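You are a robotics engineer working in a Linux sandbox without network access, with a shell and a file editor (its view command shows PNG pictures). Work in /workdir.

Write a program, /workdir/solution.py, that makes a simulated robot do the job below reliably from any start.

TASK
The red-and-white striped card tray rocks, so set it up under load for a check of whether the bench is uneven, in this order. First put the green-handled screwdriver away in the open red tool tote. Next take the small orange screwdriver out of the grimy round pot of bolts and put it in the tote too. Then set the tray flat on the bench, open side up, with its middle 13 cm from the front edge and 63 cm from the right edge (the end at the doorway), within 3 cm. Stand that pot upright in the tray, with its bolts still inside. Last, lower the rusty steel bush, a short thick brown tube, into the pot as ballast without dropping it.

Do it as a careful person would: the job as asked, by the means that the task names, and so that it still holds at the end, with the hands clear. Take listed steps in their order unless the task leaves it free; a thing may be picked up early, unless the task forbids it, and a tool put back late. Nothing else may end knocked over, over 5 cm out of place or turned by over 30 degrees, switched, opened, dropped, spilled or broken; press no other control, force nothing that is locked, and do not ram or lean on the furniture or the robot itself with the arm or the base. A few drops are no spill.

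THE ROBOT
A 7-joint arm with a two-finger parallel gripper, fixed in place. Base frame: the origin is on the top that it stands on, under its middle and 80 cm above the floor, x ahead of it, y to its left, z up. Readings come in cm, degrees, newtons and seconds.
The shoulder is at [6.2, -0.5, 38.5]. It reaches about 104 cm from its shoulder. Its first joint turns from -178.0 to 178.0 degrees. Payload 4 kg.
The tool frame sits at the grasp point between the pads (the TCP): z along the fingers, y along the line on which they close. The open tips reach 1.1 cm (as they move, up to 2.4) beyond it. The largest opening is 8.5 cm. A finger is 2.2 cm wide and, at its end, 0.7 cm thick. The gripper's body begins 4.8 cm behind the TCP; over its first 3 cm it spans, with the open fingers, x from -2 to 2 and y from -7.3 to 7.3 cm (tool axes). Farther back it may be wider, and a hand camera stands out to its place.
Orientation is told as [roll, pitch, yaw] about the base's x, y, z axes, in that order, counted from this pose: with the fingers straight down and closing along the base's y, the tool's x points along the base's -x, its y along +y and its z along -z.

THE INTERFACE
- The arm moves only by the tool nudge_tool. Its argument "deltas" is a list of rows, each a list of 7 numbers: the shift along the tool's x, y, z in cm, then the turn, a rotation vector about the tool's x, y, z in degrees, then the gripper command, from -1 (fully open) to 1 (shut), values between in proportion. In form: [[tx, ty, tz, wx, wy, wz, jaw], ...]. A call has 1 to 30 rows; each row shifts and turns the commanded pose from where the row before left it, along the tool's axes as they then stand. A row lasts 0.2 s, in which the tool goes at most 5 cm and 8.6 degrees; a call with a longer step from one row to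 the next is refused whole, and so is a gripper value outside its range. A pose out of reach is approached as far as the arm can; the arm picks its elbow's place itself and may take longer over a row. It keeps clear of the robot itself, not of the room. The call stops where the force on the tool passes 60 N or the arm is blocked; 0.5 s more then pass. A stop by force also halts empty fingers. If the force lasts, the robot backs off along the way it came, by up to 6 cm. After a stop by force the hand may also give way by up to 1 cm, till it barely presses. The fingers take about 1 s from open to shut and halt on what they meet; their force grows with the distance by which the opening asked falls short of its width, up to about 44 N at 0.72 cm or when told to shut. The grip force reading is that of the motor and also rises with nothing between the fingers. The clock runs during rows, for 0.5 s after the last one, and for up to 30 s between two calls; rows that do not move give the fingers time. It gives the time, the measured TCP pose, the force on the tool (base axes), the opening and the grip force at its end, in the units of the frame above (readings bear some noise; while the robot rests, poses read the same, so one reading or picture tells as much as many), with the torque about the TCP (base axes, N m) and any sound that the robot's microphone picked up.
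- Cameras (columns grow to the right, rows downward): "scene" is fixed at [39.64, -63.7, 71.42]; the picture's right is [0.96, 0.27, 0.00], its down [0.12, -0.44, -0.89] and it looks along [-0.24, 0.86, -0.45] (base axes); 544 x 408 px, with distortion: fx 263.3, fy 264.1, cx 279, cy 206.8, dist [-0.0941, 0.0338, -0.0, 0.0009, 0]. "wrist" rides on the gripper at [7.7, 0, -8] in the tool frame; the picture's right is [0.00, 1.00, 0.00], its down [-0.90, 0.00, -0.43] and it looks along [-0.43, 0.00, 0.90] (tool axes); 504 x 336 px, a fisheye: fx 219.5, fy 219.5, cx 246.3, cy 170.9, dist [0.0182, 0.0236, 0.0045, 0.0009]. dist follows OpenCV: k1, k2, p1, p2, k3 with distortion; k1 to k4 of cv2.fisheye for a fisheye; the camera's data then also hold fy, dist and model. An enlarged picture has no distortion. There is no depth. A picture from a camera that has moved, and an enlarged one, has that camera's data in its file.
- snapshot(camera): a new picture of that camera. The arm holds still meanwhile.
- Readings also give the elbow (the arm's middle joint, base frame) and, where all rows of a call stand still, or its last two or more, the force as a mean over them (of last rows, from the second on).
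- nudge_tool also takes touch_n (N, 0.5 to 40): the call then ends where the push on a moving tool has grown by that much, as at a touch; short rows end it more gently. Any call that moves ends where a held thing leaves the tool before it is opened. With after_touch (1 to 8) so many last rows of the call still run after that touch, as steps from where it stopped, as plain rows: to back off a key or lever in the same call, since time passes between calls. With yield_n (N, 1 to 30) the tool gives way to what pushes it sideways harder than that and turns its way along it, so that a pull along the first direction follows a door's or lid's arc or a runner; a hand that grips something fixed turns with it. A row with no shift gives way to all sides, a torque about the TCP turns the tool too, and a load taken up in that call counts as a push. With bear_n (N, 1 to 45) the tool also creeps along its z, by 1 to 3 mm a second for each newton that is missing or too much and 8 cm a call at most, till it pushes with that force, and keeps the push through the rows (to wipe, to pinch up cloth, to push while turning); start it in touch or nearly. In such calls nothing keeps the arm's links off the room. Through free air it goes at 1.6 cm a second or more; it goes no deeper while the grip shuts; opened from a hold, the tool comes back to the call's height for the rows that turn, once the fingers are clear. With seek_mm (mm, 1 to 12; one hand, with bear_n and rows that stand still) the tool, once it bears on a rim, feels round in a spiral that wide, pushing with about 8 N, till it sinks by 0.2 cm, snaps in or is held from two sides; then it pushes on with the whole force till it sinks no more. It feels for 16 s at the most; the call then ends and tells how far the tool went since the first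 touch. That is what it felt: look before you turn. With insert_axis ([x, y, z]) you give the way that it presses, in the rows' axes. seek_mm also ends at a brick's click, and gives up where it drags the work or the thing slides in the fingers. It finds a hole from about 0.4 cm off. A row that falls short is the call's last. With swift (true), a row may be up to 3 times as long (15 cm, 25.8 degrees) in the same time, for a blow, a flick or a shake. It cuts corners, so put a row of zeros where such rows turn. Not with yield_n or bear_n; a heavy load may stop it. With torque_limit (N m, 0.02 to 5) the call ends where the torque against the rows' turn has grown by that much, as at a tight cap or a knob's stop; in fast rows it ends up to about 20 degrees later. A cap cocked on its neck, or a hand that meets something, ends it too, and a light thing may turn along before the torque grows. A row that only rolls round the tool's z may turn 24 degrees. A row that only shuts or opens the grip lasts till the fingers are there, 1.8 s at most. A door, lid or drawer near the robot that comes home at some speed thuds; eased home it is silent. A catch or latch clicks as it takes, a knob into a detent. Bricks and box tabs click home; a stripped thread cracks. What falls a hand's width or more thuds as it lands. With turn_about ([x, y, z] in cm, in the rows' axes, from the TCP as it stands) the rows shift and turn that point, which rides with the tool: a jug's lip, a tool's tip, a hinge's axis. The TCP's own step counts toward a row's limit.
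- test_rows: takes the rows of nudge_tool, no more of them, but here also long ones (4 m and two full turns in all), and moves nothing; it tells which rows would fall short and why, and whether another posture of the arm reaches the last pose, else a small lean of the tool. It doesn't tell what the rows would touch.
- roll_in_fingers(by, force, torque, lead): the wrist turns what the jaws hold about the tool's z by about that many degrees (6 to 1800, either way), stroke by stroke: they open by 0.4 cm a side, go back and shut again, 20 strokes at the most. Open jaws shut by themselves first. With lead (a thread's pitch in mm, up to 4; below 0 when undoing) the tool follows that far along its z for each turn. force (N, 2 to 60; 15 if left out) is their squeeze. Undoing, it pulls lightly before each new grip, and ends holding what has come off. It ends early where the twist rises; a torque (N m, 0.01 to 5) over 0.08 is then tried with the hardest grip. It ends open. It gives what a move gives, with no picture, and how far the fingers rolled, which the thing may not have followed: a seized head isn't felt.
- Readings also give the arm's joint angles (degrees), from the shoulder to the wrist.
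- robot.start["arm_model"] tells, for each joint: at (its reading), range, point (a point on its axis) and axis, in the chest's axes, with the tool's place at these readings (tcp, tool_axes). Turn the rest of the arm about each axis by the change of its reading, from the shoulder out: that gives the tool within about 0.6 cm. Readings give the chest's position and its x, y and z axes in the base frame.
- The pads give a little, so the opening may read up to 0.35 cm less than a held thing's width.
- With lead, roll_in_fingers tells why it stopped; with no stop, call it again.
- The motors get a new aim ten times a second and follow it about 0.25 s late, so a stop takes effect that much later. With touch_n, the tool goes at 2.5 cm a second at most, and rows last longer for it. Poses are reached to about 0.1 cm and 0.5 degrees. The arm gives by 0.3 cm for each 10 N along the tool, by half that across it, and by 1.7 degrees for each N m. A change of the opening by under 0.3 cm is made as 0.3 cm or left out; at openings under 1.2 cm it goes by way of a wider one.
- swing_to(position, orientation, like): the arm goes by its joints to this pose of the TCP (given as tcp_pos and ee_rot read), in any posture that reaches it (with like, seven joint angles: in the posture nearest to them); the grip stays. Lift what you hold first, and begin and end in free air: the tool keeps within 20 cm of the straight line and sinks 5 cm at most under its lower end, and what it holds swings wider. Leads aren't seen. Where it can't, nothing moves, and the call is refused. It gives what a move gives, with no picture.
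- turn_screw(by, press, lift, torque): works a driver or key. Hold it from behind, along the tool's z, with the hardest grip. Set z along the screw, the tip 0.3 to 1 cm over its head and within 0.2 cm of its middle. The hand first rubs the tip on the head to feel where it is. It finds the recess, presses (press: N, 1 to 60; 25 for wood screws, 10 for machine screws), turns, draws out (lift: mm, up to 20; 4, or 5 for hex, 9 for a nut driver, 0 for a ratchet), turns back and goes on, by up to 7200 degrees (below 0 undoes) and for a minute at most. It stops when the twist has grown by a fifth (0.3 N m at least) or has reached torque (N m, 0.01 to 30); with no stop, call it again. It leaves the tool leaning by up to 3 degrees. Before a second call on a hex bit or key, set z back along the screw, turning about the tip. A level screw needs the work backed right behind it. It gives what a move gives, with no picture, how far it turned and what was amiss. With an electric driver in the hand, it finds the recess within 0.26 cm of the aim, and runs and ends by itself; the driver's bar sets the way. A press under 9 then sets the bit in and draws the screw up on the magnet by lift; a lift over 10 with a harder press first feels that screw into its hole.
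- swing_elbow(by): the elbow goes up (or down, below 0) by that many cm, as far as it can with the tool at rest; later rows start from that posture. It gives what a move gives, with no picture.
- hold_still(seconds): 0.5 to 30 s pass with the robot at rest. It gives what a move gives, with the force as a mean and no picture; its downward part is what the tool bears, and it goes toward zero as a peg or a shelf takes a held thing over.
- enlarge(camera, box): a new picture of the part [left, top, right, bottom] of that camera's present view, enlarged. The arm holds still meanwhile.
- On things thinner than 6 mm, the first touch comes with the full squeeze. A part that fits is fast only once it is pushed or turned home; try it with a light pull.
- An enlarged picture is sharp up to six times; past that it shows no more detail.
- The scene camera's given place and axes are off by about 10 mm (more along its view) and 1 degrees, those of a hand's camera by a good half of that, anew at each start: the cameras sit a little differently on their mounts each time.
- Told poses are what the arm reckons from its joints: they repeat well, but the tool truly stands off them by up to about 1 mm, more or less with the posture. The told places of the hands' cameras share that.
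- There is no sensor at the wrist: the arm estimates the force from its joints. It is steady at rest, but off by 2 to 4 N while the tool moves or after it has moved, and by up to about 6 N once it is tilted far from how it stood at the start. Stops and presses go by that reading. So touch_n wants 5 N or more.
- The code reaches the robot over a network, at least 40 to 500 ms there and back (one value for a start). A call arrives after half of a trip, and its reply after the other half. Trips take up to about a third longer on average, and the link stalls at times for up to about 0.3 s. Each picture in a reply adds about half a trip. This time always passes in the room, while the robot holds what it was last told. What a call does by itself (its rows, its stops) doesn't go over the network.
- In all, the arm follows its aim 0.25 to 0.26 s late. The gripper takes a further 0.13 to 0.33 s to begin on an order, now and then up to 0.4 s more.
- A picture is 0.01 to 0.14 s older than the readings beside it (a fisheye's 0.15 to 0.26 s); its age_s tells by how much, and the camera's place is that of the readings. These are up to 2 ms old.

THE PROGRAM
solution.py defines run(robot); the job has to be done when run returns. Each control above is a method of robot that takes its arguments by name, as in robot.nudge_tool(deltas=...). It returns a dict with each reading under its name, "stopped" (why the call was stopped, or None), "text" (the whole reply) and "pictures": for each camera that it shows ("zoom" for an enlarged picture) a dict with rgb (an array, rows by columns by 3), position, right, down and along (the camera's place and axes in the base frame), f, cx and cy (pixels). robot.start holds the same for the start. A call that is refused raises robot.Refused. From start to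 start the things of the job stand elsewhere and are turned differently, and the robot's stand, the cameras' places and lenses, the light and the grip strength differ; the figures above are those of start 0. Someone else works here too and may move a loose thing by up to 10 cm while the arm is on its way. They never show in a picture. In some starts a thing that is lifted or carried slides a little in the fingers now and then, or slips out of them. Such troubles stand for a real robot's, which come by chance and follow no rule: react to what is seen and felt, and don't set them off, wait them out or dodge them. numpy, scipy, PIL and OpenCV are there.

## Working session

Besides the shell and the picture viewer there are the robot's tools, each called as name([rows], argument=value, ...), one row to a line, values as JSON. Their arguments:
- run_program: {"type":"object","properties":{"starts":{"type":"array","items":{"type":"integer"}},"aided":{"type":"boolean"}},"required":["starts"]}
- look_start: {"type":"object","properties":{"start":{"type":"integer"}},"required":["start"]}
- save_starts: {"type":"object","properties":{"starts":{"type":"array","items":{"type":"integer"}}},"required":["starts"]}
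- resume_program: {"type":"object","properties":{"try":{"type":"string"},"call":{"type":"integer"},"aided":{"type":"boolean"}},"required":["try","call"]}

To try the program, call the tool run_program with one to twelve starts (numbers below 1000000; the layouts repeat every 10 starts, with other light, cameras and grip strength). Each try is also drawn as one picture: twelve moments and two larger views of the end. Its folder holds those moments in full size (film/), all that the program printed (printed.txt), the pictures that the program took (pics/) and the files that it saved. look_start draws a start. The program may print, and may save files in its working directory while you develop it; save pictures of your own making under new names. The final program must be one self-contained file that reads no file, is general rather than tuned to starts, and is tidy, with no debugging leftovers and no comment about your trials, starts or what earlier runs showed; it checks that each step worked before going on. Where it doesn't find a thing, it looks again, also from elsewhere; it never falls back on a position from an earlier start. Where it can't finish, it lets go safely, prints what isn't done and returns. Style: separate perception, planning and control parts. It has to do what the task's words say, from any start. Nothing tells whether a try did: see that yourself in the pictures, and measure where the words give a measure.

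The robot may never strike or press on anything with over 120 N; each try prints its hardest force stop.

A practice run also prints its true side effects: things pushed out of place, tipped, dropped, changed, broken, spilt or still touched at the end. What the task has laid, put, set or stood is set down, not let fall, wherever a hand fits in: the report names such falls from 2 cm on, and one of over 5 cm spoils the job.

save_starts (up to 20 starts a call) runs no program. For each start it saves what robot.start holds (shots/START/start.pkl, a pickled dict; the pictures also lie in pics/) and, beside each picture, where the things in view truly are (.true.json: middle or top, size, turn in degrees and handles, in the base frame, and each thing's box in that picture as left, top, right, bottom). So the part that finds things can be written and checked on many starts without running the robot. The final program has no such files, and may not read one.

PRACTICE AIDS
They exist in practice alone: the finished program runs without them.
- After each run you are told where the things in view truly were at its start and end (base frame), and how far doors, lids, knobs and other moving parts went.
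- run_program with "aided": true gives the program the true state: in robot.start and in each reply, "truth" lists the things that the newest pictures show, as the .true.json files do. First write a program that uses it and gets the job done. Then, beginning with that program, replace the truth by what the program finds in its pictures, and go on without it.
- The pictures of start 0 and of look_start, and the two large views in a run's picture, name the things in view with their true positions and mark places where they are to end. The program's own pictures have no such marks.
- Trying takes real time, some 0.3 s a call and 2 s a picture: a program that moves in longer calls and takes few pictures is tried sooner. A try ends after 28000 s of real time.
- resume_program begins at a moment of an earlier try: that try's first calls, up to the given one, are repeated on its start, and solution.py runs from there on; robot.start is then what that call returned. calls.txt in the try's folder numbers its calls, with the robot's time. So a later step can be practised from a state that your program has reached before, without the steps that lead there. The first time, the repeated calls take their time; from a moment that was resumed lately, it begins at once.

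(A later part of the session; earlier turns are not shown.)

```bash
cd /workdir; cat src/1_geometry.py
```

```text
"""Put two screwdrivers in the tote, then stack tray, pot and bush at a measured spot.

The file has five parts: geometry, perception, planning, control and the job itself.
Lengths are in cm, angles in degrees and forces in N, in the robot's base frame.
"""
import contextlib
import functools
import itertools
from dataclasses import dataclass

import cv2
import numpy as np
from scipy.optimize import least_squares
from scipy.spatial.transform import Rotation

# =====================================================================================
# GEOMETRY: frames, the shapes of the things, and the shape of the robot
# =====================================================================================

UP = np.array([0.0, 0.0, 1.0])
X, Y, Z, YAW, PITCH, ROLL = range(6)  # the entries of a thing's pose


def unit(v):
    return v / np.maximum(np.linalg.norm(v, axis=-1, keepdims=True), 1e-9)


def heading(azimuth):
    """Level unit vector(s) at an azimuth."""
    a = np.radians(azimuth)
    return np.stack([np.cos(a), np.sin(a), np.zeros_like(a)], axis=-1)


def azimuth_of(v):
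    return np.degrees(np.arctan2(v[1], v[0]))


def wrap(angle, period=360.0):
    return (angle + period / 2) % period - period / 2


def turn(axis, angle):
    return Rotation.from_rotvec(unit(np.asarray(axis, float)) * angle, degrees=True).as_matrix()


def aligning(a, b):
    """The smallest rotation that takes the direction a to the direction b."""
    return turn(np.cross(a, b), np.degrees(np.arccos(np.clip(unit(a) @ unit(b), -1, 1))))


def axes_of(pose):
    """Rotation matrix of a pose (x, y, z, yaw, pitch, roll), or of a stack of poses."""
    return Rotation.from_euler("ZYX", np.asarray(pose)[..., 3:], degrees=True).as_matrix()


def tilt_of(pose):
    return np.degrees(np.arccos(np.clip(axes_of(pose)[2, 2], -1, 1)))


def to_local(pose, points):
    return (points - pose[:3]) @ axes_of(pose)


def to_base(pose, points):
    return np.asarray(points, float) @ axes_of(pose).T + pose[:3]


def frame(position, axes):
    """A pose as a 4x4 matrix, the form in which the tool's poses are kept; also for stacks."""
    result = np.zeros((*np.shape(position)[:-1], 4, 4))
    result[..., :3, :3], result[..., :3, 3], result[..., 3, 3] = axes, position, 1.0
    return result


def frame_of(pose):
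    return frame(pose[..., :3], axes_of(pose))


def pose_of(matrix):
    """The pose of a frame. Only round things lean far, so these are told by their z axis alone."""
    if matrix[2, 2] > 0.8:
        return np.r_[matrix[:3, 3], Rotation.from_matrix(matrix[:3, :3]).as_euler("ZYX", degrees=True)]
    return np.r_[matrix[:3, 3], azimuth_of(matrix[:3, 2]), np.degrees(np.arccos(max(matrix[2, 2], -1))), 0.0]


def shifted(frames, by):
    return frame(frames[..., :3, 3] + by, frames[..., :3, :3])


def backed_off(tool, distance):
    return shifted(tool, -distance * tool[:3, 2])


def carried(frames, points):
    """Where points that ride with a frame, or with each of a stack of frames, are."""
    return points @ frames[..., :3, :3].swapaxes(-1, -2) + frames[..., None, :3, 3]


def separation(a, b):
    """The distance and the angle between two frames."""
    angle = Rotation.from_matrix(a[:3, :3].T @ b[:3, :3]).magnitude()
    return np.linalg.norm(b[:3, 3] - a[:3, 3]), np.degrees(angle)


def between(a, b, fractions):
    """Frames on the straight way from one frame to another."""
    fractions = np.asarray(fractions, float)[:, None]
    swing = Rotation.from_matrix(a[:3, :3].T @ b[:3, :3]).as_rotvec()
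    return frame(a[:3, 3] + fractions * (b - a)[:3, 3], a[:3, :3] @ Rotation.from_rotvec(fractions * swing).as_matrix())


def sampled(path, count):
    """A path's waypoints, with so many steps from each to the next."""
    legs = [between(a, b, np.arange(count) / count) for a, b in zip(path, path[1:])]
    return np.concatenate(legs + [path[-1][None]])


def fingers_down(camera_side):
    """The tool's axes with the fingers straight down and the camera at an azimuth."""
    return np.column_stack([heading(camera_side), heading(camera_side - 90.0), -UP])


def box_distance(points, centre, half):
    d = np.abs(points - centre) - half
    return np.linalg.norm(np.maximum(d, 0), axis=-1) + np.minimum(d.max(axis=-1), 0)


def box_points(low, high, step=0.8):
    """Points all over the faces of a box."""
    ticks = [np.linspace(a, b, int(np.ceil((b - a) / step)) + 1) for a, b in zip(low, high)]
    grid = np.stack(np.meshgrid(*ticks, indexing="ij"), axis=-1)
    outer = np.ones(grid.shape[:3], bool)
    outer[1:-1, 1:-1, 1:-1] = False
    return grid[outer]


def thinned(points, cell):
    """One of the points from each cell of a grid."""
    return points[np.unique(np.round(points / cell), axis=0, return_index=True)[1]]


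def ring(radius, z, count):
    return radius * heading(np.arange(count) * 360.0 / count) + z * UP


def along_lines(lines, step):
    """Points on straight lines, and the direction of the line at each."""
    points, tangents = [], []
    for a, b in np.asarray(lines, float):
        count = int(np.ceil(np.linalg.norm(b - a) / step))
        points.append(a + np.outer((np.arange(count) + 0.5) / count, b - a))
        tangents.append(np.tile(unit(b - a), (count, 1)))
    return np.vstack(points), np.vstack(tangents)


def rectangle(half_x, half_y, z):
    corners = [(-half_x, -half_y, z), (half_x, -half_y, z), (half_x, half_y, z), (-half_x, half_y, z)]
    return list(zip(corners, corners[1:] + corners[:1]))


class Round:
    """A thing that is round about its own z axis.

    sections: (z from, z to, radius). rims: (z, radius, side, outer), a circle on an end that faces
    up (+1) or down (-1), which is or isn't its outer edge. paint: (colour, points of that colour).
    """

    def __init__(self, name, sections, rims, paint, step):
        self.name, self.sections, self.rims, self.paint, self.step = name, sections, rims, paint, step
        self.flanks, self.radius = sections, sections[0][2]
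        self.reach = max(np.hypot(max(-a, b), r) for a, b, r in sections)

    def outline(self, eyes):
        """Edge points, their tangents and whether they show, from each eye in the thing's frame."""
        towards, far = unit(eyes * (1, 1, 0))[:, None], np.hypot(eyes[:, :1], eyes[:, 1:2])
        points, tangents, shows = [], [], []
        for z0, z1, radius in self.flanks:
            spine, way = along_lines([(z0 * UP, z1 * UP)], self.step)
            graze = (radius / np.maximum(far, radius))[:, None]
            for side in (-1, 1):
                aside = side * np.sqrt(1 - graze ** 2) * np.cross(UP, towards)
                points.append(spine + radius * (graze * towards + aside))
                tangents.append(way)
                shows.append(far > 1.4 * radius)
        for z, radius, side, outer in self.rims:
            circle = ring(radius, z, int(min(40, max(8, 2 * np.pi * radius / self.step))))
            points.append(np.broadcast_to(circle, (len(eyes), *circle.shape)))
            tangents.append(unit(np.cross(UP, circle)))
            near_half = eyes[:, :2] @ circle[:, :2].T > 0.3 * radius * far + radius ** 2
            shows.append((side * (eyes[:, 2:] - z) > 3.0) | (outer & near_half))
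        shows = [np.broadcast_to(show, part.shape[:2]) for show, part in zip(shows, points)]
        return np.hstack(points), np.vstack(tangents), np.hstack(shows)

    def surface(self):
        return np.vstack([ring(r, z, max(6, int(8 * r))) for a, b, r in self.sections
                          for z in np.linspace(a, b, int((b - a) / 0.8) + 2)])

    def distance(self, points):
        out = np.hypot(points[..., 0], points[..., 1])
        flat = np.stack([out, points[..., 2]], axis=-1)
        return np.min([box_distance(flat, (0, (a + b) / 2), (r, (b - a) / 2))
                       for a, b, r in self.sections], axis=0)


class Pot(Round):
    RADIUS, WALL, HEIGHT, FLOOR = 5.05, 0.5, 6.6, 0.4  # RADIUS is that of the wall's middle
    BORE = 4.65  # how far from the axis a thing inside meets the wall

    def __init__(self):
        super().__init__("pot of bolts", [(0.0, self.HEIGHT, 5.3)],
                         [(self.HEIGHT, 5.3, 1, True), (self.HEIGHT, 5.0, 1, False)],
                         [("dark", ring(3.6, self.HEIGHT, 12))], 0.8)
        self.flanks = []  # the wall is as dark as the bench, so the rim alone counts

    @classmethod
    def holds(cls, pot, pose):
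        """Whether a thing at a pose is down inside the pot."""
        x, y, z = to_local(pot, pose[:3])
        return bool(np.hypot(x, y) < cls.RADIUS - 1.0 and z < cls.HEIGHT - 0.6)

    def distance(self, points):
        flat = np.stack([np.hypot(points[..., 0], points[..., 1]), points[..., 2]], axis=-1)
        wall = box_distance(flat, (self.RADIUS, self.HEIGHT / 2), (self.WALL / 2, self.HEIGHT / 2))
        return np.minimum(wall, box_distance(flat, (0, self.FLOOR / 2), (self.RADIUS, self.FLOOR / 2)))


class Tray:
    """A shallow box. Its long walls both lean to its +y side, so the rim lies askew over the floor."""
    name = "card tray"
    FOOT, RIM, SKEW, HEIGHT, FLOOR = (9.33, 5.33), (9.75, 5.37), 0.48, 2.15, 0.4  # FOOT and RIM: half sizes
    reach = 11.2

    def __init__(self):
        rim = along_lines(np.array(rectangle(*self.RIM, self.HEIGHT)) + (0, self.SKEW, 0), 0.9)
        foot = along_lines(rectangle(*self.FOOT, 0.1), 0.9)
        self.edges = np.vstack([rim[0], foot[0]]), np.vstack([rim[1], foot[1]])
        self.paint = [("cream", np.array([(x, y, self.FLOOR) for x in (-8, -6.5, 6.5, 8) for y in (-3, 0, 3)])),
                      ("stripes", along_lines(rectangle(9.5, 5.35, 1.1), 1.2)[0] + (0, self.SKEW / 2, 0))]

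    def outline(self, eyes):
        points = np.broadcast_to(self.edges[0], (len(eyes), *self.edges[0].shape))
        return points, self.edges[1], np.ones(points.shape[:2], bool)

    def surface(self):
        return np.vstack([along_lines(rectangle(*self.FOOT, z), 0.9)[0] for z in (0.0, self.HEIGHT)])

    @classmethod
    def outside(cls, points):
        """How far outside the walls points are, seen from above."""
        return box_distance(points[..., :2], 0.0, cls.FOOT)

    @classmethod
    def holds(cls, tray, pose):
        """Whether a thing at a pose has its middle within the walls."""
        return bool(cls.outside(to_local(tray, pose[:3])) < 0)

    def distance(self, points):
        outside = self.outside(points)
        wall = box_distance(np.stack([outside, points[..., 2]], axis=-1), (0, self.HEIGHT / 2), (0.2, self.HEIGHT / 2))
        return np.minimum(wall, np.hypot(np.maximum(outside, 0), points[..., 2] - self.FLOOR))


class Tote:
    """An open box with a gable at each end and a carrying bar between the gables."""
    name = "tool tote"
    LONG, WIDE, WALL, TOP, BAR, BAR_RADIUS, FLOOR = 20.0, 10.0, 9.0, 18.0, 16.4, 0.92, 0.3
    reach = 24.0

    def __init__(self):
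        gable = [(-self.WIDE, self.WALL), (-2.0, self.TOP), (2.0, self.TOP), (self.WIDE, self.WALL)]
        lines = [((x, *a), (x, *b)) for x in (-self.LONG, self.LONG) for a, b in zip(gable, gable[1:])]
        lines += [((-self.LONG, y, self.WALL), (self.LONG, y, self.WALL)) for y in (-self.WIDE, self.WIDE)]
        self.edges = along_lines(lines, 1.5)
        self.bar = along_lines([((-19, 0, self.BAR), (19, 0, self.BAR))], 2.0)
        inside = [(x, y, 7.0) for x in np.linspace(-19, 19, 11) for y in (-9, -6, 6, 9)]
        ends = [(x, y, 13.0) for x in (-self.LONG, self.LONG) for y in (-5, -3, 3, 5)]
        self.paint = [("red", np.array(inside + ends * 2, float))]

    def outline(self, eyes):
        across = self.BAR_RADIUS * unit(np.cross((1, 0, 0), eyes - self.BAR * UP))[:, None]
        rims = np.broadcast_to(self.edges[0], (len(eyes), *self.edges[0].shape))
        points = np.hstack([rims, self.bar[0] + across, self.bar[0] - across])
        return points, np.vstack([self.edges[1], self.bar[1], self.bar[1]]), np.ones(points.shape[:2], bool)

    @classmethod
    def holds(cls, tote, pose):
        """Whether a thing at a pose is down inside the tote."""
        return bool(np.all(np.abs(to_local(tote, pose[:3])) < (cls.LONG, cls.WIDE, cls.WALL - 2)))

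    def distance(self, points):
        """Distance to the walls, the gables and the bar; the floor is left out."""
        x, y, z = np.abs(points[..., 0]), np.abs(points[..., 1]), points[..., 2]
        wall = np.hypot(np.maximum(np.abs(y - self.WIDE + 0.15) - 0.15, 0), np.maximum(z - self.WALL, 0))
        bar = np.maximum(np.hypot(y, z - self.BAR) - self.BAR_RADIUS, 0)
        lengthwise = np.hypot(np.minimum(wall, bar), np.maximum(x - self.LONG - 0.6, 0))
        slope = 0.747 * (y - self.WIDE) + 0.664 * (z - self.WALL)
        beside = np.maximum(np.maximum(slope, 0), np.maximum(y - self.WIDE, z - self.TOP))
        return np.minimum(lengthwise, np.hypot(np.maximum(np.abs(x - self.LONG + 0.15) - 0.15, 0), beside))


def spine(z0, z1, count):
    return np.outer(np.linspace(z0, z1, count), UP)


# A screwdriver's origin is where its handle is gripped, and its z axis points to the tip.
GREEN = Round("green screwdriver", [(-4.3, 2.3, 1.3), (2.6, 4.4, 1.0), (4.6, 15.4, 0.28)],
              [(-4.8, 0.87, -1, True), (4.3, 1.1, 1, True)], [("green", spine(-4.2, 4.0, 12))], 0.4)
ORANGE = Round("orange screwdriver", [(-2.4, -0.6, 0.76), (-0.6, 2.4, 0.66), (2.5, 7.6, 0.19)],
               [(-2.4, 0.72, -1, True), (-0.6, 0.76, 1, True), (2.4, 0.66, 1, True)],
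               [("orange", spine(-2.2, -0.8, 5)), ("grey", spine(0.2, 2.0, 5))], 0.35)
BUSH = Round("steel bush", [(-3.3, 3.3, 2.1)],
             [(3.3, 2.1, 1, True), (3.3, 1.48, 1, False), (-3.3, 2.1, -1, True), (-3.3, 1.48, -1, False)],
             [("brown", np.vstack([ring(1.3, z, 6) for z in (-2.6, 0.0, 2.6)]))], 0.5)
BOLT = Round("bolt", [(-1.95, -1.25, 0.8), (-1.25, 1.95, 0.4)],
             [(-1.95, 0.8, -1, True), (-1.25, 0.8, 1, True), (1.95, 0.4, 1, True)],
             [("dark", spine(-1.5, 1.5, 4))], 0.2)
BOLT_HEAD, BOLT_HEIGHT = -1.6 * UP, 1.5  # the middle of its head, and its height as it lies
POT, TRAY, TOTE = Pot(), Tray(), Tote()
SCREWDRIVERS = (GREEN, ORANGE)


class Hand:
    """The gripper with its cameras and the wrist, in the tool frame."""
    MAX_OPENING = 8.5
    CAMERA = np.array([7.7, 0.0, -8.1])
    SIGHT = unit(np.array([-0.21, 0.0, 1.0]))  # a line of sight that passes well clear of the fingers

    @staticmethod
    def finger_joint(opening):
        y = opening / 2 + 0.75
        return y, -7.65 + np.sqrt(5.7 ** 2 - (y - 1.3) ** 2)

    @classmethod
    def tip(cls, opening):
        """How far the fingertips reach beyond the TCP."""
        return cls.finger_joint(opening)[1] + 4.4

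    @staticmethod
    def link(a, b, radius, half_width):
        a, b = np.array(a), np.array(b)
        normal = radius * unit(b - a)[::-1] * (-1, 1)
        middle = a + np.outer(np.linspace(0, 1, 8), b - a)
        cap = ring(radius, 0, 6)[:, :2]
        profile = np.vstack([middle + normal, middle - normal, a + cap, b + cap])
        return np.vstack([np.insert(profile, 0, x, axis=1) for x in np.linspace(-half_width, half_width, 3)])

    @classmethod
    def finger_parts(cls, opening):
        """Convex parts of both fingers, the two pads first."""
        (y, z), tip, face = cls.finger_joint(opening), cls.tip(opening), opening / 2
        table = [0.0, 2.5, 4.0, 8.5]
        knuckle = (np.interp(opening, table, [5.4, 5.75, 6.0, 6.35]),
                   np.interp(opening, table, [-6.4, -6.9, -7.3, -8.7]))
        parts = [box_points((-1.1, face, tip - 3.75), (1.1, face + 0.7, tip)),
                 box_points((-0.8, face + 0.7, tip - 4.4), (0.8, face + 1.3, tip - 0.6)),
                 cls.link((y + 1.7, z - 0.6), knuckle, 0.65, 1.35),
                 cls.link((y, z), (1.3, -7.65), 0.6, 1.95)]
        return [part * (1, side, 1) for part in parts for side in (1, -1)]

    @staticmethod
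    def body_parts():
        """The palm, the box on its back, the camera, its bracket, the sensor head and the wrist."""
        return [box_points((-2.0, -3.0, -7.0), (2.0, 3.0, -4.8), 1.2),
                box_points((-2.0, -4.3, -10.5), (2.0, 4.3, -7.0), 1.2),
                box_points((-5.4, -1.7, -12.0), (-3.1, 1.7, -8.4), 1.0),
                box_points((6.5, -1.3, -11.5), (9.7, 1.3, -8.3), 1.0),
                box_points((3.7, -0.6, -12.6), (6.8, 0.6, -10.2), 1.2),
                box_points((3.5, -4.6, -16.5), (7.7, 4.6, -13.7), 1.2),
                np.vstack([ring(3.75, z, 20) for z in np.arange(-10.0, -27.0, -1.2)])]

    @classmethod
    @functools.cache
    def points(cls, opening):
        return thinned(np.vstack(cls.finger_parts(opening) + cls.body_parts()), 0.5)


class Blocks:
    """Fixed surroundings, as boxes given by their lowest and their highest corner."""

    def __init__(self, *boxes):
        self.boxes = np.array(boxes, float)

    def distance(self, points):
        return np.min([box_distance(points, (low + high) / 2, (high - low) / 2) for low, high in self.boxes], axis=0)


# The robot's base plate, column and mast.
STAND = Blocks([(-12.2, -12, -1), (12.2, 21.6, 10.3)], [(-12, -7, 0), (13, 20.5, 60)])
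# Behind the bench's clear front strip lie flat things, then tall ones; from the front right corner.
FLAT_CLUTTER = Blocks([(-300, 25, -1), (0, 90, 3.5)])
TALL_CLUTTER = Blocks([(-300, 37, -1), (0, 90, 20)])


class Kinematics:
    """The arm as two links and a ball wrist, with the elbow up and in the plane of the arm."""
    # The joint angles to keep to: short of the stops, and with little twist in the forearm.
    LOWEST = np.array([-170, 2, -170, 7, -80, -112, -150])
    HIGHEST = np.array([170, 120, 170, 143, 80, 112, 150])
    MAST_HEAD, ELBOW_ROOM = np.array([-1.5, 11.0, 0.0]), 11.0  # seen from above, the elbow keeps this far off it

    def __init__(self, start):
        model = start["arm_model"]
        points = np.array(model["point"])
        self.shoulder = np.r_[points[0, :2], points[1, 2]] + start["chest position"]
        self.upper, self.fore, self.hand = np.linalg.norm(np.diff([*points[1::2], model["tcp"]], axis=0), axis=1)

    def joints(self, tools):
        """The joint angles for a tool pose, or for a stack of them, and the wrist's distance."""
        wrist = tools[..., :3, 3] - self.hand * tools[..., :3, 2] - self.shoulder
        far = np.linalg.norm(wrist, axis=-1)
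        elbow = np.arccos(np.clip((far ** 2 - self.upper ** 2 - self.fore ** 2) / (2 * self.upper * self.fore), -1, 1))
        raised = np.arctan2(self.fore * np.sin(elbow), self.upper + self.fore * np.cos(elbow))
        swing, lift = np.arctan2(wrist[..., 1], wrist[..., 0]), np.arccos(wrist[..., 2] / far) - raised
        forearm = Rotation.from_euler("ZY", np.stack([swing, lift + elbow], axis=-1)).as_matrix()
        rest = forearm.swapaxes(-1, -2) @ tools[..., :3, :3]
        x, y, z = np.moveaxis(rest[..., :, 2], -1, 0)
        twist, bend = -np.arctan2(y, x), np.arctan2(np.hypot(x, y), z)
        roll = np.arctan2(rest[..., 2, 1], rest[..., 2, 0])
        # With the fingers in the plane of the arm, the wrist bends either way and needs no twist.
        untwisted = [0 * far, np.arctan2(x, z), wrap(twist + roll, 2 * np.pi)]
        wrist = np.where(np.abs(y) < 0.07, untwisted, [twist, bend, roll])
        return np.degrees(np.stack([swing, lift, 0 * far, elbow, *wrist], axis=-1)), far

    def comfort(self, tools):
        """About how many degrees the tightest joint has to spare; below 0, the pose is to be avoided."""
        joints, far = self.joints(tools)
        spare = np.minimum(joints - self.LOWEST, self.HIGHEST - joints).min(axis=-1)
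        elbow = self.shoulder + self.upper * np.sin(np.radians(joints[..., 1:2])) * heading(joints[..., 0])
        off_mast = np.linalg.norm((elbow - self.MAST_HEAD)[..., :2], axis=-1) - self.ELBOW_ROOM
        return np.min([spare, 5 * (self.upper + self.fore - 3.0 - far), 4 * off_mast], axis=0)

    def spin(self, tools):
        """How far the wrist is wound up."""
        joints = self.joints(tools)[0]
        return joints[..., 4] + joints[..., 6]

    def turns_freely(self, start, goal):
        """Whether the short way round from one tool pose to another keeps off the wrist's stop."""
        return abs(self.spin(goal) - self.spin(start)) < 180
```

```bash
cd /workdir; cat src/4_control.py; cat dev/mc5.py; cat dev/lib.py; cat dev/brief.sh
```

```text
# =====================================================================================
# CONTROL: the only part that talks to the robot
# =====================================================================================

class Arm:
    LEVEL = np.diag([-1.0, 1.0, -1.0])  # the tool's axes at a told orientation of zero
    BRISK, STEADY, SLOW, CREEP = 4.5, 2.2, 0.5, 0.15  # paces, in cm for each row

    def __init__(self, robot):
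        self.robot, self.reply, self.jaw = robot, robot.start, -1.0

    @property
    def tool(self):
        axes = Rotation.from_euler("xyz", self.reply["ee_rot"], degrees=True).as_matrix() @ self.LEVEL
        return frame(np.array(self.reply["tcp_pos"], float), axes)

    @property
    def opening(self):
        return max(float(self.reply["gripper_width"]), 0.0)

    @property
    def wrist_is_flipped(self):
        return abs(self.reply["joint angles"][4]) > 110

    def call(self, control, **arguments):
        try:
            return getattr(self.robot, control)(**arguments)
        except self.robot.Refused as refusal:
            raise Setback(f"{control} was refused ({refusal})") from refusal

    def rows(self, path, pace):
        """Rows that follow a path; at the faster paces they ease out of each waypoint and into the next."""
        frames, eased = [self.tool], pace > self.SLOW
        for waypoint in path:
            distance, angle = separation(frames[-1], waypoint)
            steps = max(distance / pace, angle / min(8.0, 4.5 * pace))
            if steps > 0.01:
                fractions = np.linspace(0, 1, 1 + int(np.ceil(steps * (1.5 if eased else 1.0))))[1:]
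                fractions = fractions ** 2 * (3 - 2 * fractions) if eased else fractions
                frames.extend(between(frames[-1], waypoint, fractions))
        steps = [np.linalg.inv(a) @ b for a, b in zip(frames, frames[1:])]
        return [np.r_[step[:3, 3], Rotation.from_matrix(step[:3, :3]).as_rotvec(degrees=True), self.jaw].tolist()
                for step in steps]

    def feel_along(self, path, pace, touch=None):
        """Follow a path till it ends or the robot stops; tells whether it was followed to its end."""
        rows, options = self.rows(path, pace), {"touch_n": touch} if touch else {}
        for first in range(0, len(rows), 30):
            self.reply = self.call("nudge_tool", deltas=rows[first:first + 30], **options)
            if self.reply["stopped"]:
                return False
        distance, angle = separation(self.tool, path[-1])
        return distance < 0.6 and angle < 3.0

    def follow(self, path, pace, touch=None):
        if not self.feel_along(path, pace, touch):
            raise Setback(f"the arm stopped on its way ({self.reply['stopped'] or 'out of reach'})")

    def swing(self, tool, joints):
        """Go by the joints, in free air, to a pose in the posture nearest to the given one."""
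        told = Rotation.from_matrix(tool[:3, :3] @ self.LEVEL).as_euler("xyz", degrees=True).tolist()
        self.reply = self.call("swing_to", position=tool[:3, 3].tolist(), orientation=told, like=joints.tolist())

    def right_elbow(self):
        """Bring the elbow back up where it has drifted to a side; that is defined once the upper arm leans."""
        lean, drift = self.reply["joint angles"][1:3]
        if lean > 15 and 22 < abs(drift) < 90:
            with contextlib.suppress(Setback):
                self.reply = self.call("swing_elbow", by=25.0)

    def unwind(self):
        """Roll the wrist off its stop if it has run up against it."""
        wound = self.reply["joint angles"][6]
        if abs(wound) > 170:
            self.feel_along([self.tool @ frame(np.zeros(3), turn(UP, 45 * np.sign(wound)))], self.SLOW, touch=10)
        self.right_elbow()

    def set_opening(self, opening):
        self.jaw = float(np.clip(1 - 2 * opening / Hand.MAX_OPENING, -1, 1))
        self.reply = self.call("nudge_tool", deltas=[[0.0] * 6 + [self.jaw]] * 2)

    def settle(self):
        self.reply = self.call("hold_still", seconds=0.5)


class Camera:
    """The hand's camera."""

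    def __init__(self, arm):
        self.arm, self.mount, self.gains = arm, np.zeros(6), np.ones(3)
        lens = arm.reply["pictures"]["wrist"]
        self.focal, self.centre = lens["f"], np.array([lens["cx"], lens["cy"]])
        self.size = np.array(lens["rgb"].shape[1::-1])
        told = frame(np.array(lens["position"]), np.column_stack([lens["right"], lens["down"], lens["along"]]))
        self.on_tool = np.linalg.inv(arm.tool) @ told

    def box_round(self, points):
        """The square of the fisheye picture that holds these points, as far as they are in it."""
        local = carried(np.linalg.inv(self.arm.tool @ self.on_tool), points)
        off_axis = np.minimum(np.arctan2(np.hypot(local[:, 0], local[:, 1]), local[:, 2]), 0.9)
        pixels = np.clip(self.centre + self.focal * off_axis[:, None] * unit(local[:, :2]), 0, self.size)
        half = np.clip(np.ptp(pixels, axis=0).max() / 2 + 6, 42, self.size.min() / 2)
        middle = np.clip((pixels.min(axis=0) + pixels.max(axis=0)) / 2, half, self.size - half)
        return [int(v) for v in (*(middle - half), *(middle + half))]

    def shoot(self, points):
        """A view of some points from where the hand is."""
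        self.arm.settle()
        picture = self.arm.call("enlarge", camera="wrist", box=self.box_round(points))["pictures"]["zoom"]
        return View(picture, self.arm.tool, self.arm.opening, self.mount, self.gains)


import sys
A=sys.argv[1:]; sys.argv=sys.argv[:1]
exec(open('/workdir/dev/mc.py').read().split("if __name__")[0])
def test(shape,pl):
    try: pl.grasp(shape,stowing_grasps); return 'direct'
    except Setback: pass
    spots,turns=pl.clearings(shape)
    
    try: pl.grasp(shape)
    except Setback: return 'no grasp'
    try: g,goal=pl.transfer(shape,spots,turns)
    except Setback: return 'no transfer'
    p=pose_of(goal); p[Z]=shape.radius+0.4+0.35*(shape is GREEN); p[PITCH]=86 if shape is GREEN else 92; pl.world.poses[shape]=p
    try: pl.grasp(shape,stowing_grasps); return 'relaid'
    except Setback: return 'relaid in vain'
def wall_scenes(count):
    rng=np.random.default_rng(1)
    for n in range(count):
        st,P,bench=layout(n%10); w=World(); w.set_bench(bench); w.poses.update(P)
        loc=to_local(P[TRAY],P[GREEN][:3]); side=rng.choice([-1,1])
        w.poses[GREEN]=np.r_[to_base(P[TRAY],(loc[0]+rng.uniform(-2,1)*np.sign(loc[0]),side*rng.uniform(3,3.9),1.9)),P[GREEN][YAW]+rng.normal(0,3),86,0]
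        yield n,Planner(Kinematics(st),w)
def pot_scenes(count):
    rng=np.random.default_rng(1)
    for n in range(count):
        st,P,bench=layout(n%10); w=World(); w.set_bench(bench); w.poses.update(P); del w.poses[GREEN]
        a=rng.uniform(0,360); p=P[ORANGE].copy(); p[:3]=P[POT][:3]+turn(UP,a)@(p[:3]-P[POT][:3]); p[YAW]+=a; w.poses[ORANGE]=p
        yield n,Planner(Kinematics(st),w)
for name,shape,sc in (('wall',GREEN,wall_scenes(20)),('pot',ORANGE,pot_scenes(20)),('any',GREEN,scenes(GREEN,20)),('any',ORANGE,scenes(ORANGE,20))):
    if A and name not in A: continue
    res={}; t=time.time()
    for n,pl in sc:
        r=test(shape,pl); res[r]=res.get(r,0)+1
    print(name,shape.name,res,f'{time.time()-t:.0f}s',flush=True)
import sys,pickle,time,glob,os
os.chdir('/workdir')
exec(''.join(open(f).read() for f in sorted(glob.glob('src/[1-3]_*.py'))))
sys.path.insert(0,'dev'); from mont import mont
np.set_printoptions(suppress=True,precision=2,linewidth=200)
NAMES={"green screwdriver": GREEN, "small orange screwdriver": ORANGE, "striped card tray": TRAY, "grimy bolt pot": POT, "rusty steel bush": BUSH, "open red tool tote": TOTE}
def rundir(r): return r if os.path.isdir(r) else sorted(glob.glob(f'runs/{r}*'))[-1]
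def load(r):
    L=pickle.load(open(rundir(r)+'/views.pkl','rb')); m=L[-1]['mount']; V=[]
    for i,l in enumerate(L):
        v=View(l['picture'],l['tool'],l['opening'],m,L[-1].get('gains',np.ones(3))); v.id=i; v.tool=l['tool']; v.opening=l['opening']; v.call=l['call']
        v.truth={NAMES[t['name']]:t for t in (l['truth'] or []) if t['name'] in NAMES and 'centre' in t}; V.append(v)
    return V
def centre(shape,pose): return to_base(pose,(0,0,{GREEN:5.45,ORANGE:2.6,TRAY:1.05,POT:3.3,BUSH:0,TOTE:9}[shape]))
def draw(v,items=(),k=1,gamma=0.8):
    im=(255*(v.rgb[...,::-1]/255.)**gamma).astype(np.uint8); im=cv2.resize(im,None,fx=k,fy=k,interpolation=cv2.INTER_CUBIC)
    for (shape,f),c in zip(items,[(0,255,0),(255,0,255),(0,255,255),(255,255,0)]):
        f=frame_of(np.array(f,float)) if np.ndim(f)==1 else f
        p,t,s=shape.outline(((v.eye-f[:3,3])@f[:3,:3])[None])
        for q in v.project(carried(f,p[0][s[0]])): cv2.circle(im,tuple(np.round((q+.5)*k-.5).astype(int)),1,c,-1)
    cv2.putText(im,'v%d'%v.id,(5,40),0,.6,(0,255,255),1)
    return im
def show(s): return None if s is None else f"{s.pose} e{s.edges:.2f} c{s.colour:.2f} s{s.seen:.2f}"
import re
def surveys():
    for d in sorted(glob.glob('runs/*')):
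        if not os.path.exists(d+'/views.pkl') or not os.path.exists(d+'/log.txt'): continue
        ls=[l for l in open(d+'/log.txt') if l.startswith(' find_tote') and re.search(r'v\[(\d+, ){5,}',l)]
        if not ls: continue
        V=load(d)
        for l in ls[:2]:
            ids=eval(re.search(r'v(\[.*?\])',l).group(1)); pose=np.array(re.search(r'\] \[(.*?)\]',l).group(1).split(),float)
            vs=[V[i] for i in ids]
            n=int(d.split('start')[1]); yaw=45 if azimuth_of(pose)>22 else 0
            yield d,vs,pose,turn(UP,yaw)@(105 if n%10==8 else 110,-12,0),yaw
if __name__=='__main__':
    V=load(sys.argv[1]); ids=[int(a) for a in sys.argv[3:]] or range(len(V))
    mont([draw(V[i]) for i in ids],min(len(ids),int(sys.argv[2])),'view/a.png',min(1,3.6/int(sys.argv[2])),False)
#!/bin/bash
# notable lines of runs
for r in "$@"; do for d in /workdir/runs/$r*; do echo "=== $(basename $d) $(tail -1 $d/log.txt)"
python3 - $d/log.txt <<'P'
import sys,re
for l in open(sys.argv[1]):
    l=l.rstrip(); show=False
    if 'SETBACK' in l or 'REFUSED' in l or 'TEXT' in l or 'Traceback' in l or l.startswith(('SEARCH','SLIDE','PARK (pot')): show=True
    m=re.match(r' glance \(.*\) -> ([\d.]+)',l)
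    if m and float(m.group(1))>0.4: show=True
    m=re.match(r' lower .* -> (-?[\d.]+)',l)
    if m and float(m.group(1))>0.4: show=True
    m=re.match(r' find_(again|in_hand) .* e([-\d.]+) c([\d.]+)',l)
    if m and (float(m.group(2))<0.55 or float(m.group(3))<0.45): show=True
    m=re.match(r' +truth (.*): (\[.*\]) -> (\[.*\])',l)
    if m and (max(abs(a-b) for a,b in zip(eval(m.group(2)),eval(m.group(3))))>0.7 or 'bush' in l): show=True
    m=re.match(r' +#\d+ .* q (\[.*\])',l)
    if m:
        q=eval(m.group(1)); fl=abs(q[3])>110
        if fl!=globals().get('was',False): show=True
        was=fl
    if show: print(l[:170])
P
done; done
```

```bash
cd /workdir; grep -n "orange" runs/030_start4/log.txt | head -60; grep -n "find_tote\|find_bench\|bench" runs/030_start4/log.txt | head; cat dev/mc.py | head -60
```

```text
20: find_screwdriver orange screwdriver v[1, 2, 5] [ 42.81  38.37   4.79  -4.94 130.79   0.  ] e0.54 c0.79 s1.00 ERR [-0.63  0.01 -0.01] tyaw 60.0 ttilt 58/131 0.6s
155:LOCATE (orange screwdriver)
160: find_screwdriver orange screwdriver v[22, 23] [ 43.1   38.28   4.52  -6.12 122.49   0.  ] e0.62 c0.97 s1.00 ERR [-0.12 -0.16  0.02] tyaw 60.0 ttilt 58/122 0.5s
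161:PUT_AWAY (orange screwdriver)
162: tote_path (orange screwdriver) -> (0.16, 1.03, (F([47.57 61.08 27.49] z[ 0.24  0.44 -0.86]), F([47.57 61.08 17.49] z[ 0.24  0.44 -0.86]), F([47.29 58.96 14.61] z[ 0.32  0.27 -0.91]), F([49.54 58.06 12.27] z[ 0.57 -0.24 -0.79]), F([51.49 58.55  3.39] z[ 0.33 -0.07 -0.94]))) 2.7s
163:TAKE_HOLD (orange screwdriver, Grasp([43.11 38.28  5.76] z[-0.01  0.   -1.  ] x[-0.99  0.11  0.01] c0.0))
169: find_again orange screwdriver v[24] [ 43.14  38.36   4.52  -6.12 122.49   0.  ] e0.50 c0.80 s1.00 ERR [-0.08 -0.08  0.02] tyaw 60.0 ttilt 58/122 0.1s
170: glance (orange screwdriver) -> 0.09 0.1s
177:TEXT INJECT DROP orange screwdriver 1 [43.11 38.32 16.36]
181:!! SETBACK in check_grip: the orange screwdriver slipped out of the fingers
188:LOCATE (orange screwdriver)
192: find_screwdriver orange screwdriver v[27, 28] [ 41.95  39.08   6.47 -19.47 135.58   0.  ] e0.34 c0.99 s1.00 ERR [0.36 0.17 0.32] tyaw 78.0 ttilt 40/136 0.5s
196: find_screwdriver orange screwdriver v[29, 30] [ 42.01  39.07   6.46 -19.7  135.09   0.  ] e0.40 c0.97 s1.00 ERR [0.44 0.15 0.32] tyaw 78.0 ttilt 40/135 0.5s
197:PUT_AWAY (orange screwdriver)
202: transfer (orange screwdriver) -> (Grasp([43.78 38.43  7.76] z[-0.67  0.24 -0.71] x[ 0.66 -0.24 -0.71] c2.1), F([21.13 25.47  1.16] z[-0.71  0.71  0.  ])) 2.6s
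203:TAKE_HOLD (orange screwdriver, Grasp([43.78 38.43  7.76] z[-0.67  0.24 -0.71] x[ 0.66 -0.24 -0.71] c2.1))
209: find_again orange screwdriver v[33] [ 41.74  39.1    6.46 -19.7  135.09   0.  ] e0.21 c0.88 s1.00 ERR [0.17 0.18 0.32] tyaw 78.0 ttilt 40/135 0.2s
210: glance (orange screwdriver) -> 0.27 0.2s
234:LOCATE (orange screwdriver)
238: find_screwdriver orange screwdriver v[34, 35] [ 20.89  25.44   1.19 134.12  91.93   0.  ] e0.81 c0.99 s1.00 ERR [-0.02 -0.2   0.1 ] tyaw -135.0 ttilt 88/92 0.6s
239:PUT_AWAY (orange screwdriver)
244: transfer (orange screwdriver) -> (Grasp([20.56 25.78  3.37] z[ 0.02 -0.02 -1.  ] x[ 0.7  -0.72  0.03] c2.1), F([21.11 25.53  1.16] z[-0.71  0.71 -0.  ])) 0.6s
245:TAKE_HOLD (orange screwdriver, Grasp([20.56 25.78  3.37] z[ 0.02 -0.02 -1.  ] x[ 0.7  -0.72  0.03] c2.1))
251: find_again orange screwdriver v[38] [ 20.83  25.45   1.14 134.12  91.93   0.  ] e0.77 c1.00 s1.00 ERR [-0.08 -0.19  0.05] tyaw -135.0 ttilt 88/92 0.1s
252: glance (orange screwdriver) -> 0.06 0.1s
267:      truth small orange screwdriver: [19.4, 27.5, 1.2] -> [19.4, 27.5, 1.0] yaw -134.0 tilt 88
271:LOCATE (orange screwdriver)
277: find_screwdriver orange screwdriver v[39, 40] [ 21.18  25.49   1.18 135.1   92.11   0.  ] e0.79 c0.99 s1.00 ERR [-0.06 -0.18  0.08] tyaw -134.0 ttilt 88/92 0.6s
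278:PUT_AWAY (orange screwdriver)
284: transfer (orange screwdriver) -> (Grasp([20.84 25.83  3.38] z[ 0.03 -0.03 -1.  ] x[ 0.71 -0.71  0.04] c2.1), F([21.12 25.49  1.16] z[-0.71  0.71 -0.  ])) 0.6s
285:TAKE_HOLD (orange screwdriver, Grasp([20.84 25.83  3.38] z[ 0.03 -0.03 -1.  ] x[ 0.71 -0.71  0.04] c2.1))
291: find_again orange screwdriver v[43] [ 21.1   25.48   1.15 135.1   92.11   0.  ] e0.76 c1.00 s1.00 ERR [-0.14 -0.19  0.05] tyaw -134.0 ttilt 88/92 0.1s
292: glance (orange screwdriver) -> 0.08 0.1s
306:      truth small orange screwdriver: [19.4, 27.4, 1.1] -> [19.4, 27.3, 1.0] yaw -134.0 tilt 88
310:LOCATE (orange screwdriver)
315: find_screwdriver orange screwdriver v[44, 45] [ 21.3   25.23   1.22 135.1   92.26   0.  ] e0.77 c0.99 s1.00 ERR [ 0.06 -0.24  0.11] tyaw -134.0 ttilt 88/92 0.7s
316:PUT_AWAY (orange screwdriver)
321: transfer (orange screwdriver) -> (Grasp([20.96 25.57  3.39] z[ 0.03 -0.03 -1.  ] x[ 0.71 -0.71  0.04] c2.1), F([21.11 25.48  1.16] z[-0.71  0.71 -0.  ])) 0.7s
322:TAKE_HOLD (orange screwdriver, Grasp([20.96 25.57  3.39] z[ 0.03 -0.03 -1.  ] x[ 0.71 -0.71  0.04] c2.1))
328: find_again orange screwdriver v[48] [ 21.13  25.35   1.15 135.1   92.26   0.  ] e0.76 c1.00 s1.00 ERR [-0.11 -0.12  0.05] tyaw -134.0 ttilt 88/92 0.1s
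329: glance (orange screwdriver) -> 0.21 0.1s
343:      truth small orange screwdriver: [19.2, 27.5, 1.2] -> [19.2, 27.5, 1.0] yaw -135.0 tilt 88
347:LOCATE (orange screwdriver)
351: find_screwdriver orange screwdriver v[49, 50] [ 21.08  25.39   1.29 134.89  92.58   0.  ] e0.76 c0.99 s1.00 ERR [ 0.05 -0.27  0.17] tyaw -135.0 ttilt 88/93 0.7s
352:PUT_AWAY (orange screwdriver)
357: transfer (orange screwdriver) -> (Grasp([20.72 25.74  3.4 ] z[ 0.03 -0.03 -1.  ] x[ 0.71 -0.71  0.05] c2.1), F([21.1  25.48  1.16] z[-0.71  0.71 -0.  ])) 0.6s
358:TAKE_HOLD (orange screwdriver, Grasp([20.72 25.74  3.4 ] z[ 0.03 -0.03 -1.  ] x[ 0.71 -0.71  0.05] c2.1))
364: find_again orange screwdriver v[53] [ 20.93  25.5    1.17 134.89  92.58   0.  ] e0.77 c1.00 s1.00 ERR [-0.1  -0.16  0.05] tyaw -135.0 ttilt 88/93 0.1s
365: glance (orange screwdriver) -> 0.19 0.1s
379:      truth small orange screwdriver: [19.2, 27.4, 1.2] -> [19.2, 27.4, 1.0] yaw -134.0 tilt 88
383:LOCATE (orange screwdriver)
387: find_screwdriver orange screwdriver v[54, 55] [ 21.05  25.33   1.31 135.02  92.19   0.  ] e0.77 c1.00 s1.00 ERR [ 0.02 -0.23  0.22] tyaw -134.0 ttilt 88/92 0.7s
388:PUT_AWAY (orange screwdriver)
394: transfer (orange screwdriver) -> (Grasp([20.71 25.67  3.38] z[ 0.03 -0.03 -1.  ] x[ 0.71 -0.71  0.04] c2.1), F([21.11 25.48  1.16] z[-0.71  0.71 -0.  ])) 0.6s
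395:TAKE_HOLD (orange screwdriver, Grasp([20.71 25.67  3.38] z[ 0.03 -0.03 -1.  ] x[ 0.71 -0.71  0.04] c2.1))
401: find_again orange screwdriver v[58] [ 20.93  25.4    1.15 135.02  92.19   0.  ] e0.78 c1.00 s1.00 ERR [-0.1  -0.16  0.05] tyaw -134.0 ttilt 88/92 0.1s
402: glance (orange screwdriver) -> 0.14 0.1s
416:      truth small orange screwdriver: [19.4, 27.4, 1.2] -> [19.4, 27.4, 1.0] yaw -134.0 tilt 88
420:LOCATE (orange screwdriver)
425: find_screwdriver orange screwdriver v[59, 60] [ 21.29  25.29   1.18 135.09  92.59   0.  ] e0.77 c0.94 s1.00 ERR [ 0.05 -0.27  0.06] tyaw -134.0 ttilt 88/93 0.7s
13: find_tote tool tote v[0, 3, 4, 1, 2, 5] [61.41 62.74  0.   44.98  0.    0.  ] e0.91 c0.76 s1.00 ERR [-0.09 -0.16  0.  ] tyaw 45.0 ttilt 0/0 1.2s
14: bench (Bench(corner=array([86.03, 69.07,  0.  ]), azimuth=np.float64(45.05053107107723)), 0.8545173390193697)
56: find_tote tool tote v[9, 10] [61.38 62.72  0.   44.98  0.    0.  ] e0.93 c0.60 s1.00 ERR [-0.12 -0.18  0.  ] tyaw 45.0 ttilt 0/0 0.4s
187: find_tote tool tote v[25, 26] [61.42 62.75  0.   44.89  0.    0.  ] e0.93 c0.59 s1.00 ERR [-0.08 -0.15  0.  ] tyaw 45.0 ttilt 0/0 0.3s
"""How often a screwdriver that lies anywhere on the strip can be taken."""
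import sys
sys.argv, ARGS = sys.argv[:1], sys.argv[1:]
exec(open('/workdir/dev/fake.py').read())
def scenes(shape, count, seed=0):
    rng=np.random.default_rng(seed); L=[layout(n) for n in range(10)]
    while count:
        n=rng.integers(10); st,P,bench=L[n]; w=World(); w.set_bench(bench); w.poses.update({k:v for k,v in P.items() if k is not shape and not (shape is ORANGE and k is GREEN)})
        a=P[shape][:3]*(1,1,0); b=to_base(P[TOTE],(-22,0,0))
        p=a+(b-a)*rng.uniform(0,1)+rng.normal(0,3,3)*(1,1,0)
        yaw=P[shape][YAW]+rng.normal(0,35) if shape is GREEN else rng.uniform(0,360)
        r,f=bench.measure(p)
        if f<1.5: continue
        ok=False
        for z,pitch in ((0,93),(0.4,92),(0.4,85)):
            pose=np.r_[p[:2],shape.radius+z,yaw,pitch,0]
            if z and not Tray.holds(P[TRAY],pose): break
            if w.gap(frame_of(pose),shape.surface())>-0.05: ok=True; break
        if not ok: continue
        w.poses[shape]=pose; count-=1
        yield n,Planner(Kinematics(st),w)
if __name__=='__main__':
  for shape in SCREWDRIVERS:
    res={}; t=time.time()
    for n,pl in scenes(shape,int(ARGS[0])):
        try:
            g=pl.grasp(shape)[0]; r='ok'
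            if len(ARGS)>1:
                pl.tote_entry(shape,np.linalg.inv(g.tool)@frame_of(pl.world.poses[shape]),g.width+g.play,g.tool)
        except Setback as e: r=str(e)
        res[r]=res.get(r,0)+1
    print(shape.name,res,f'{time.time()-t:.0f}s',flush=True)
```

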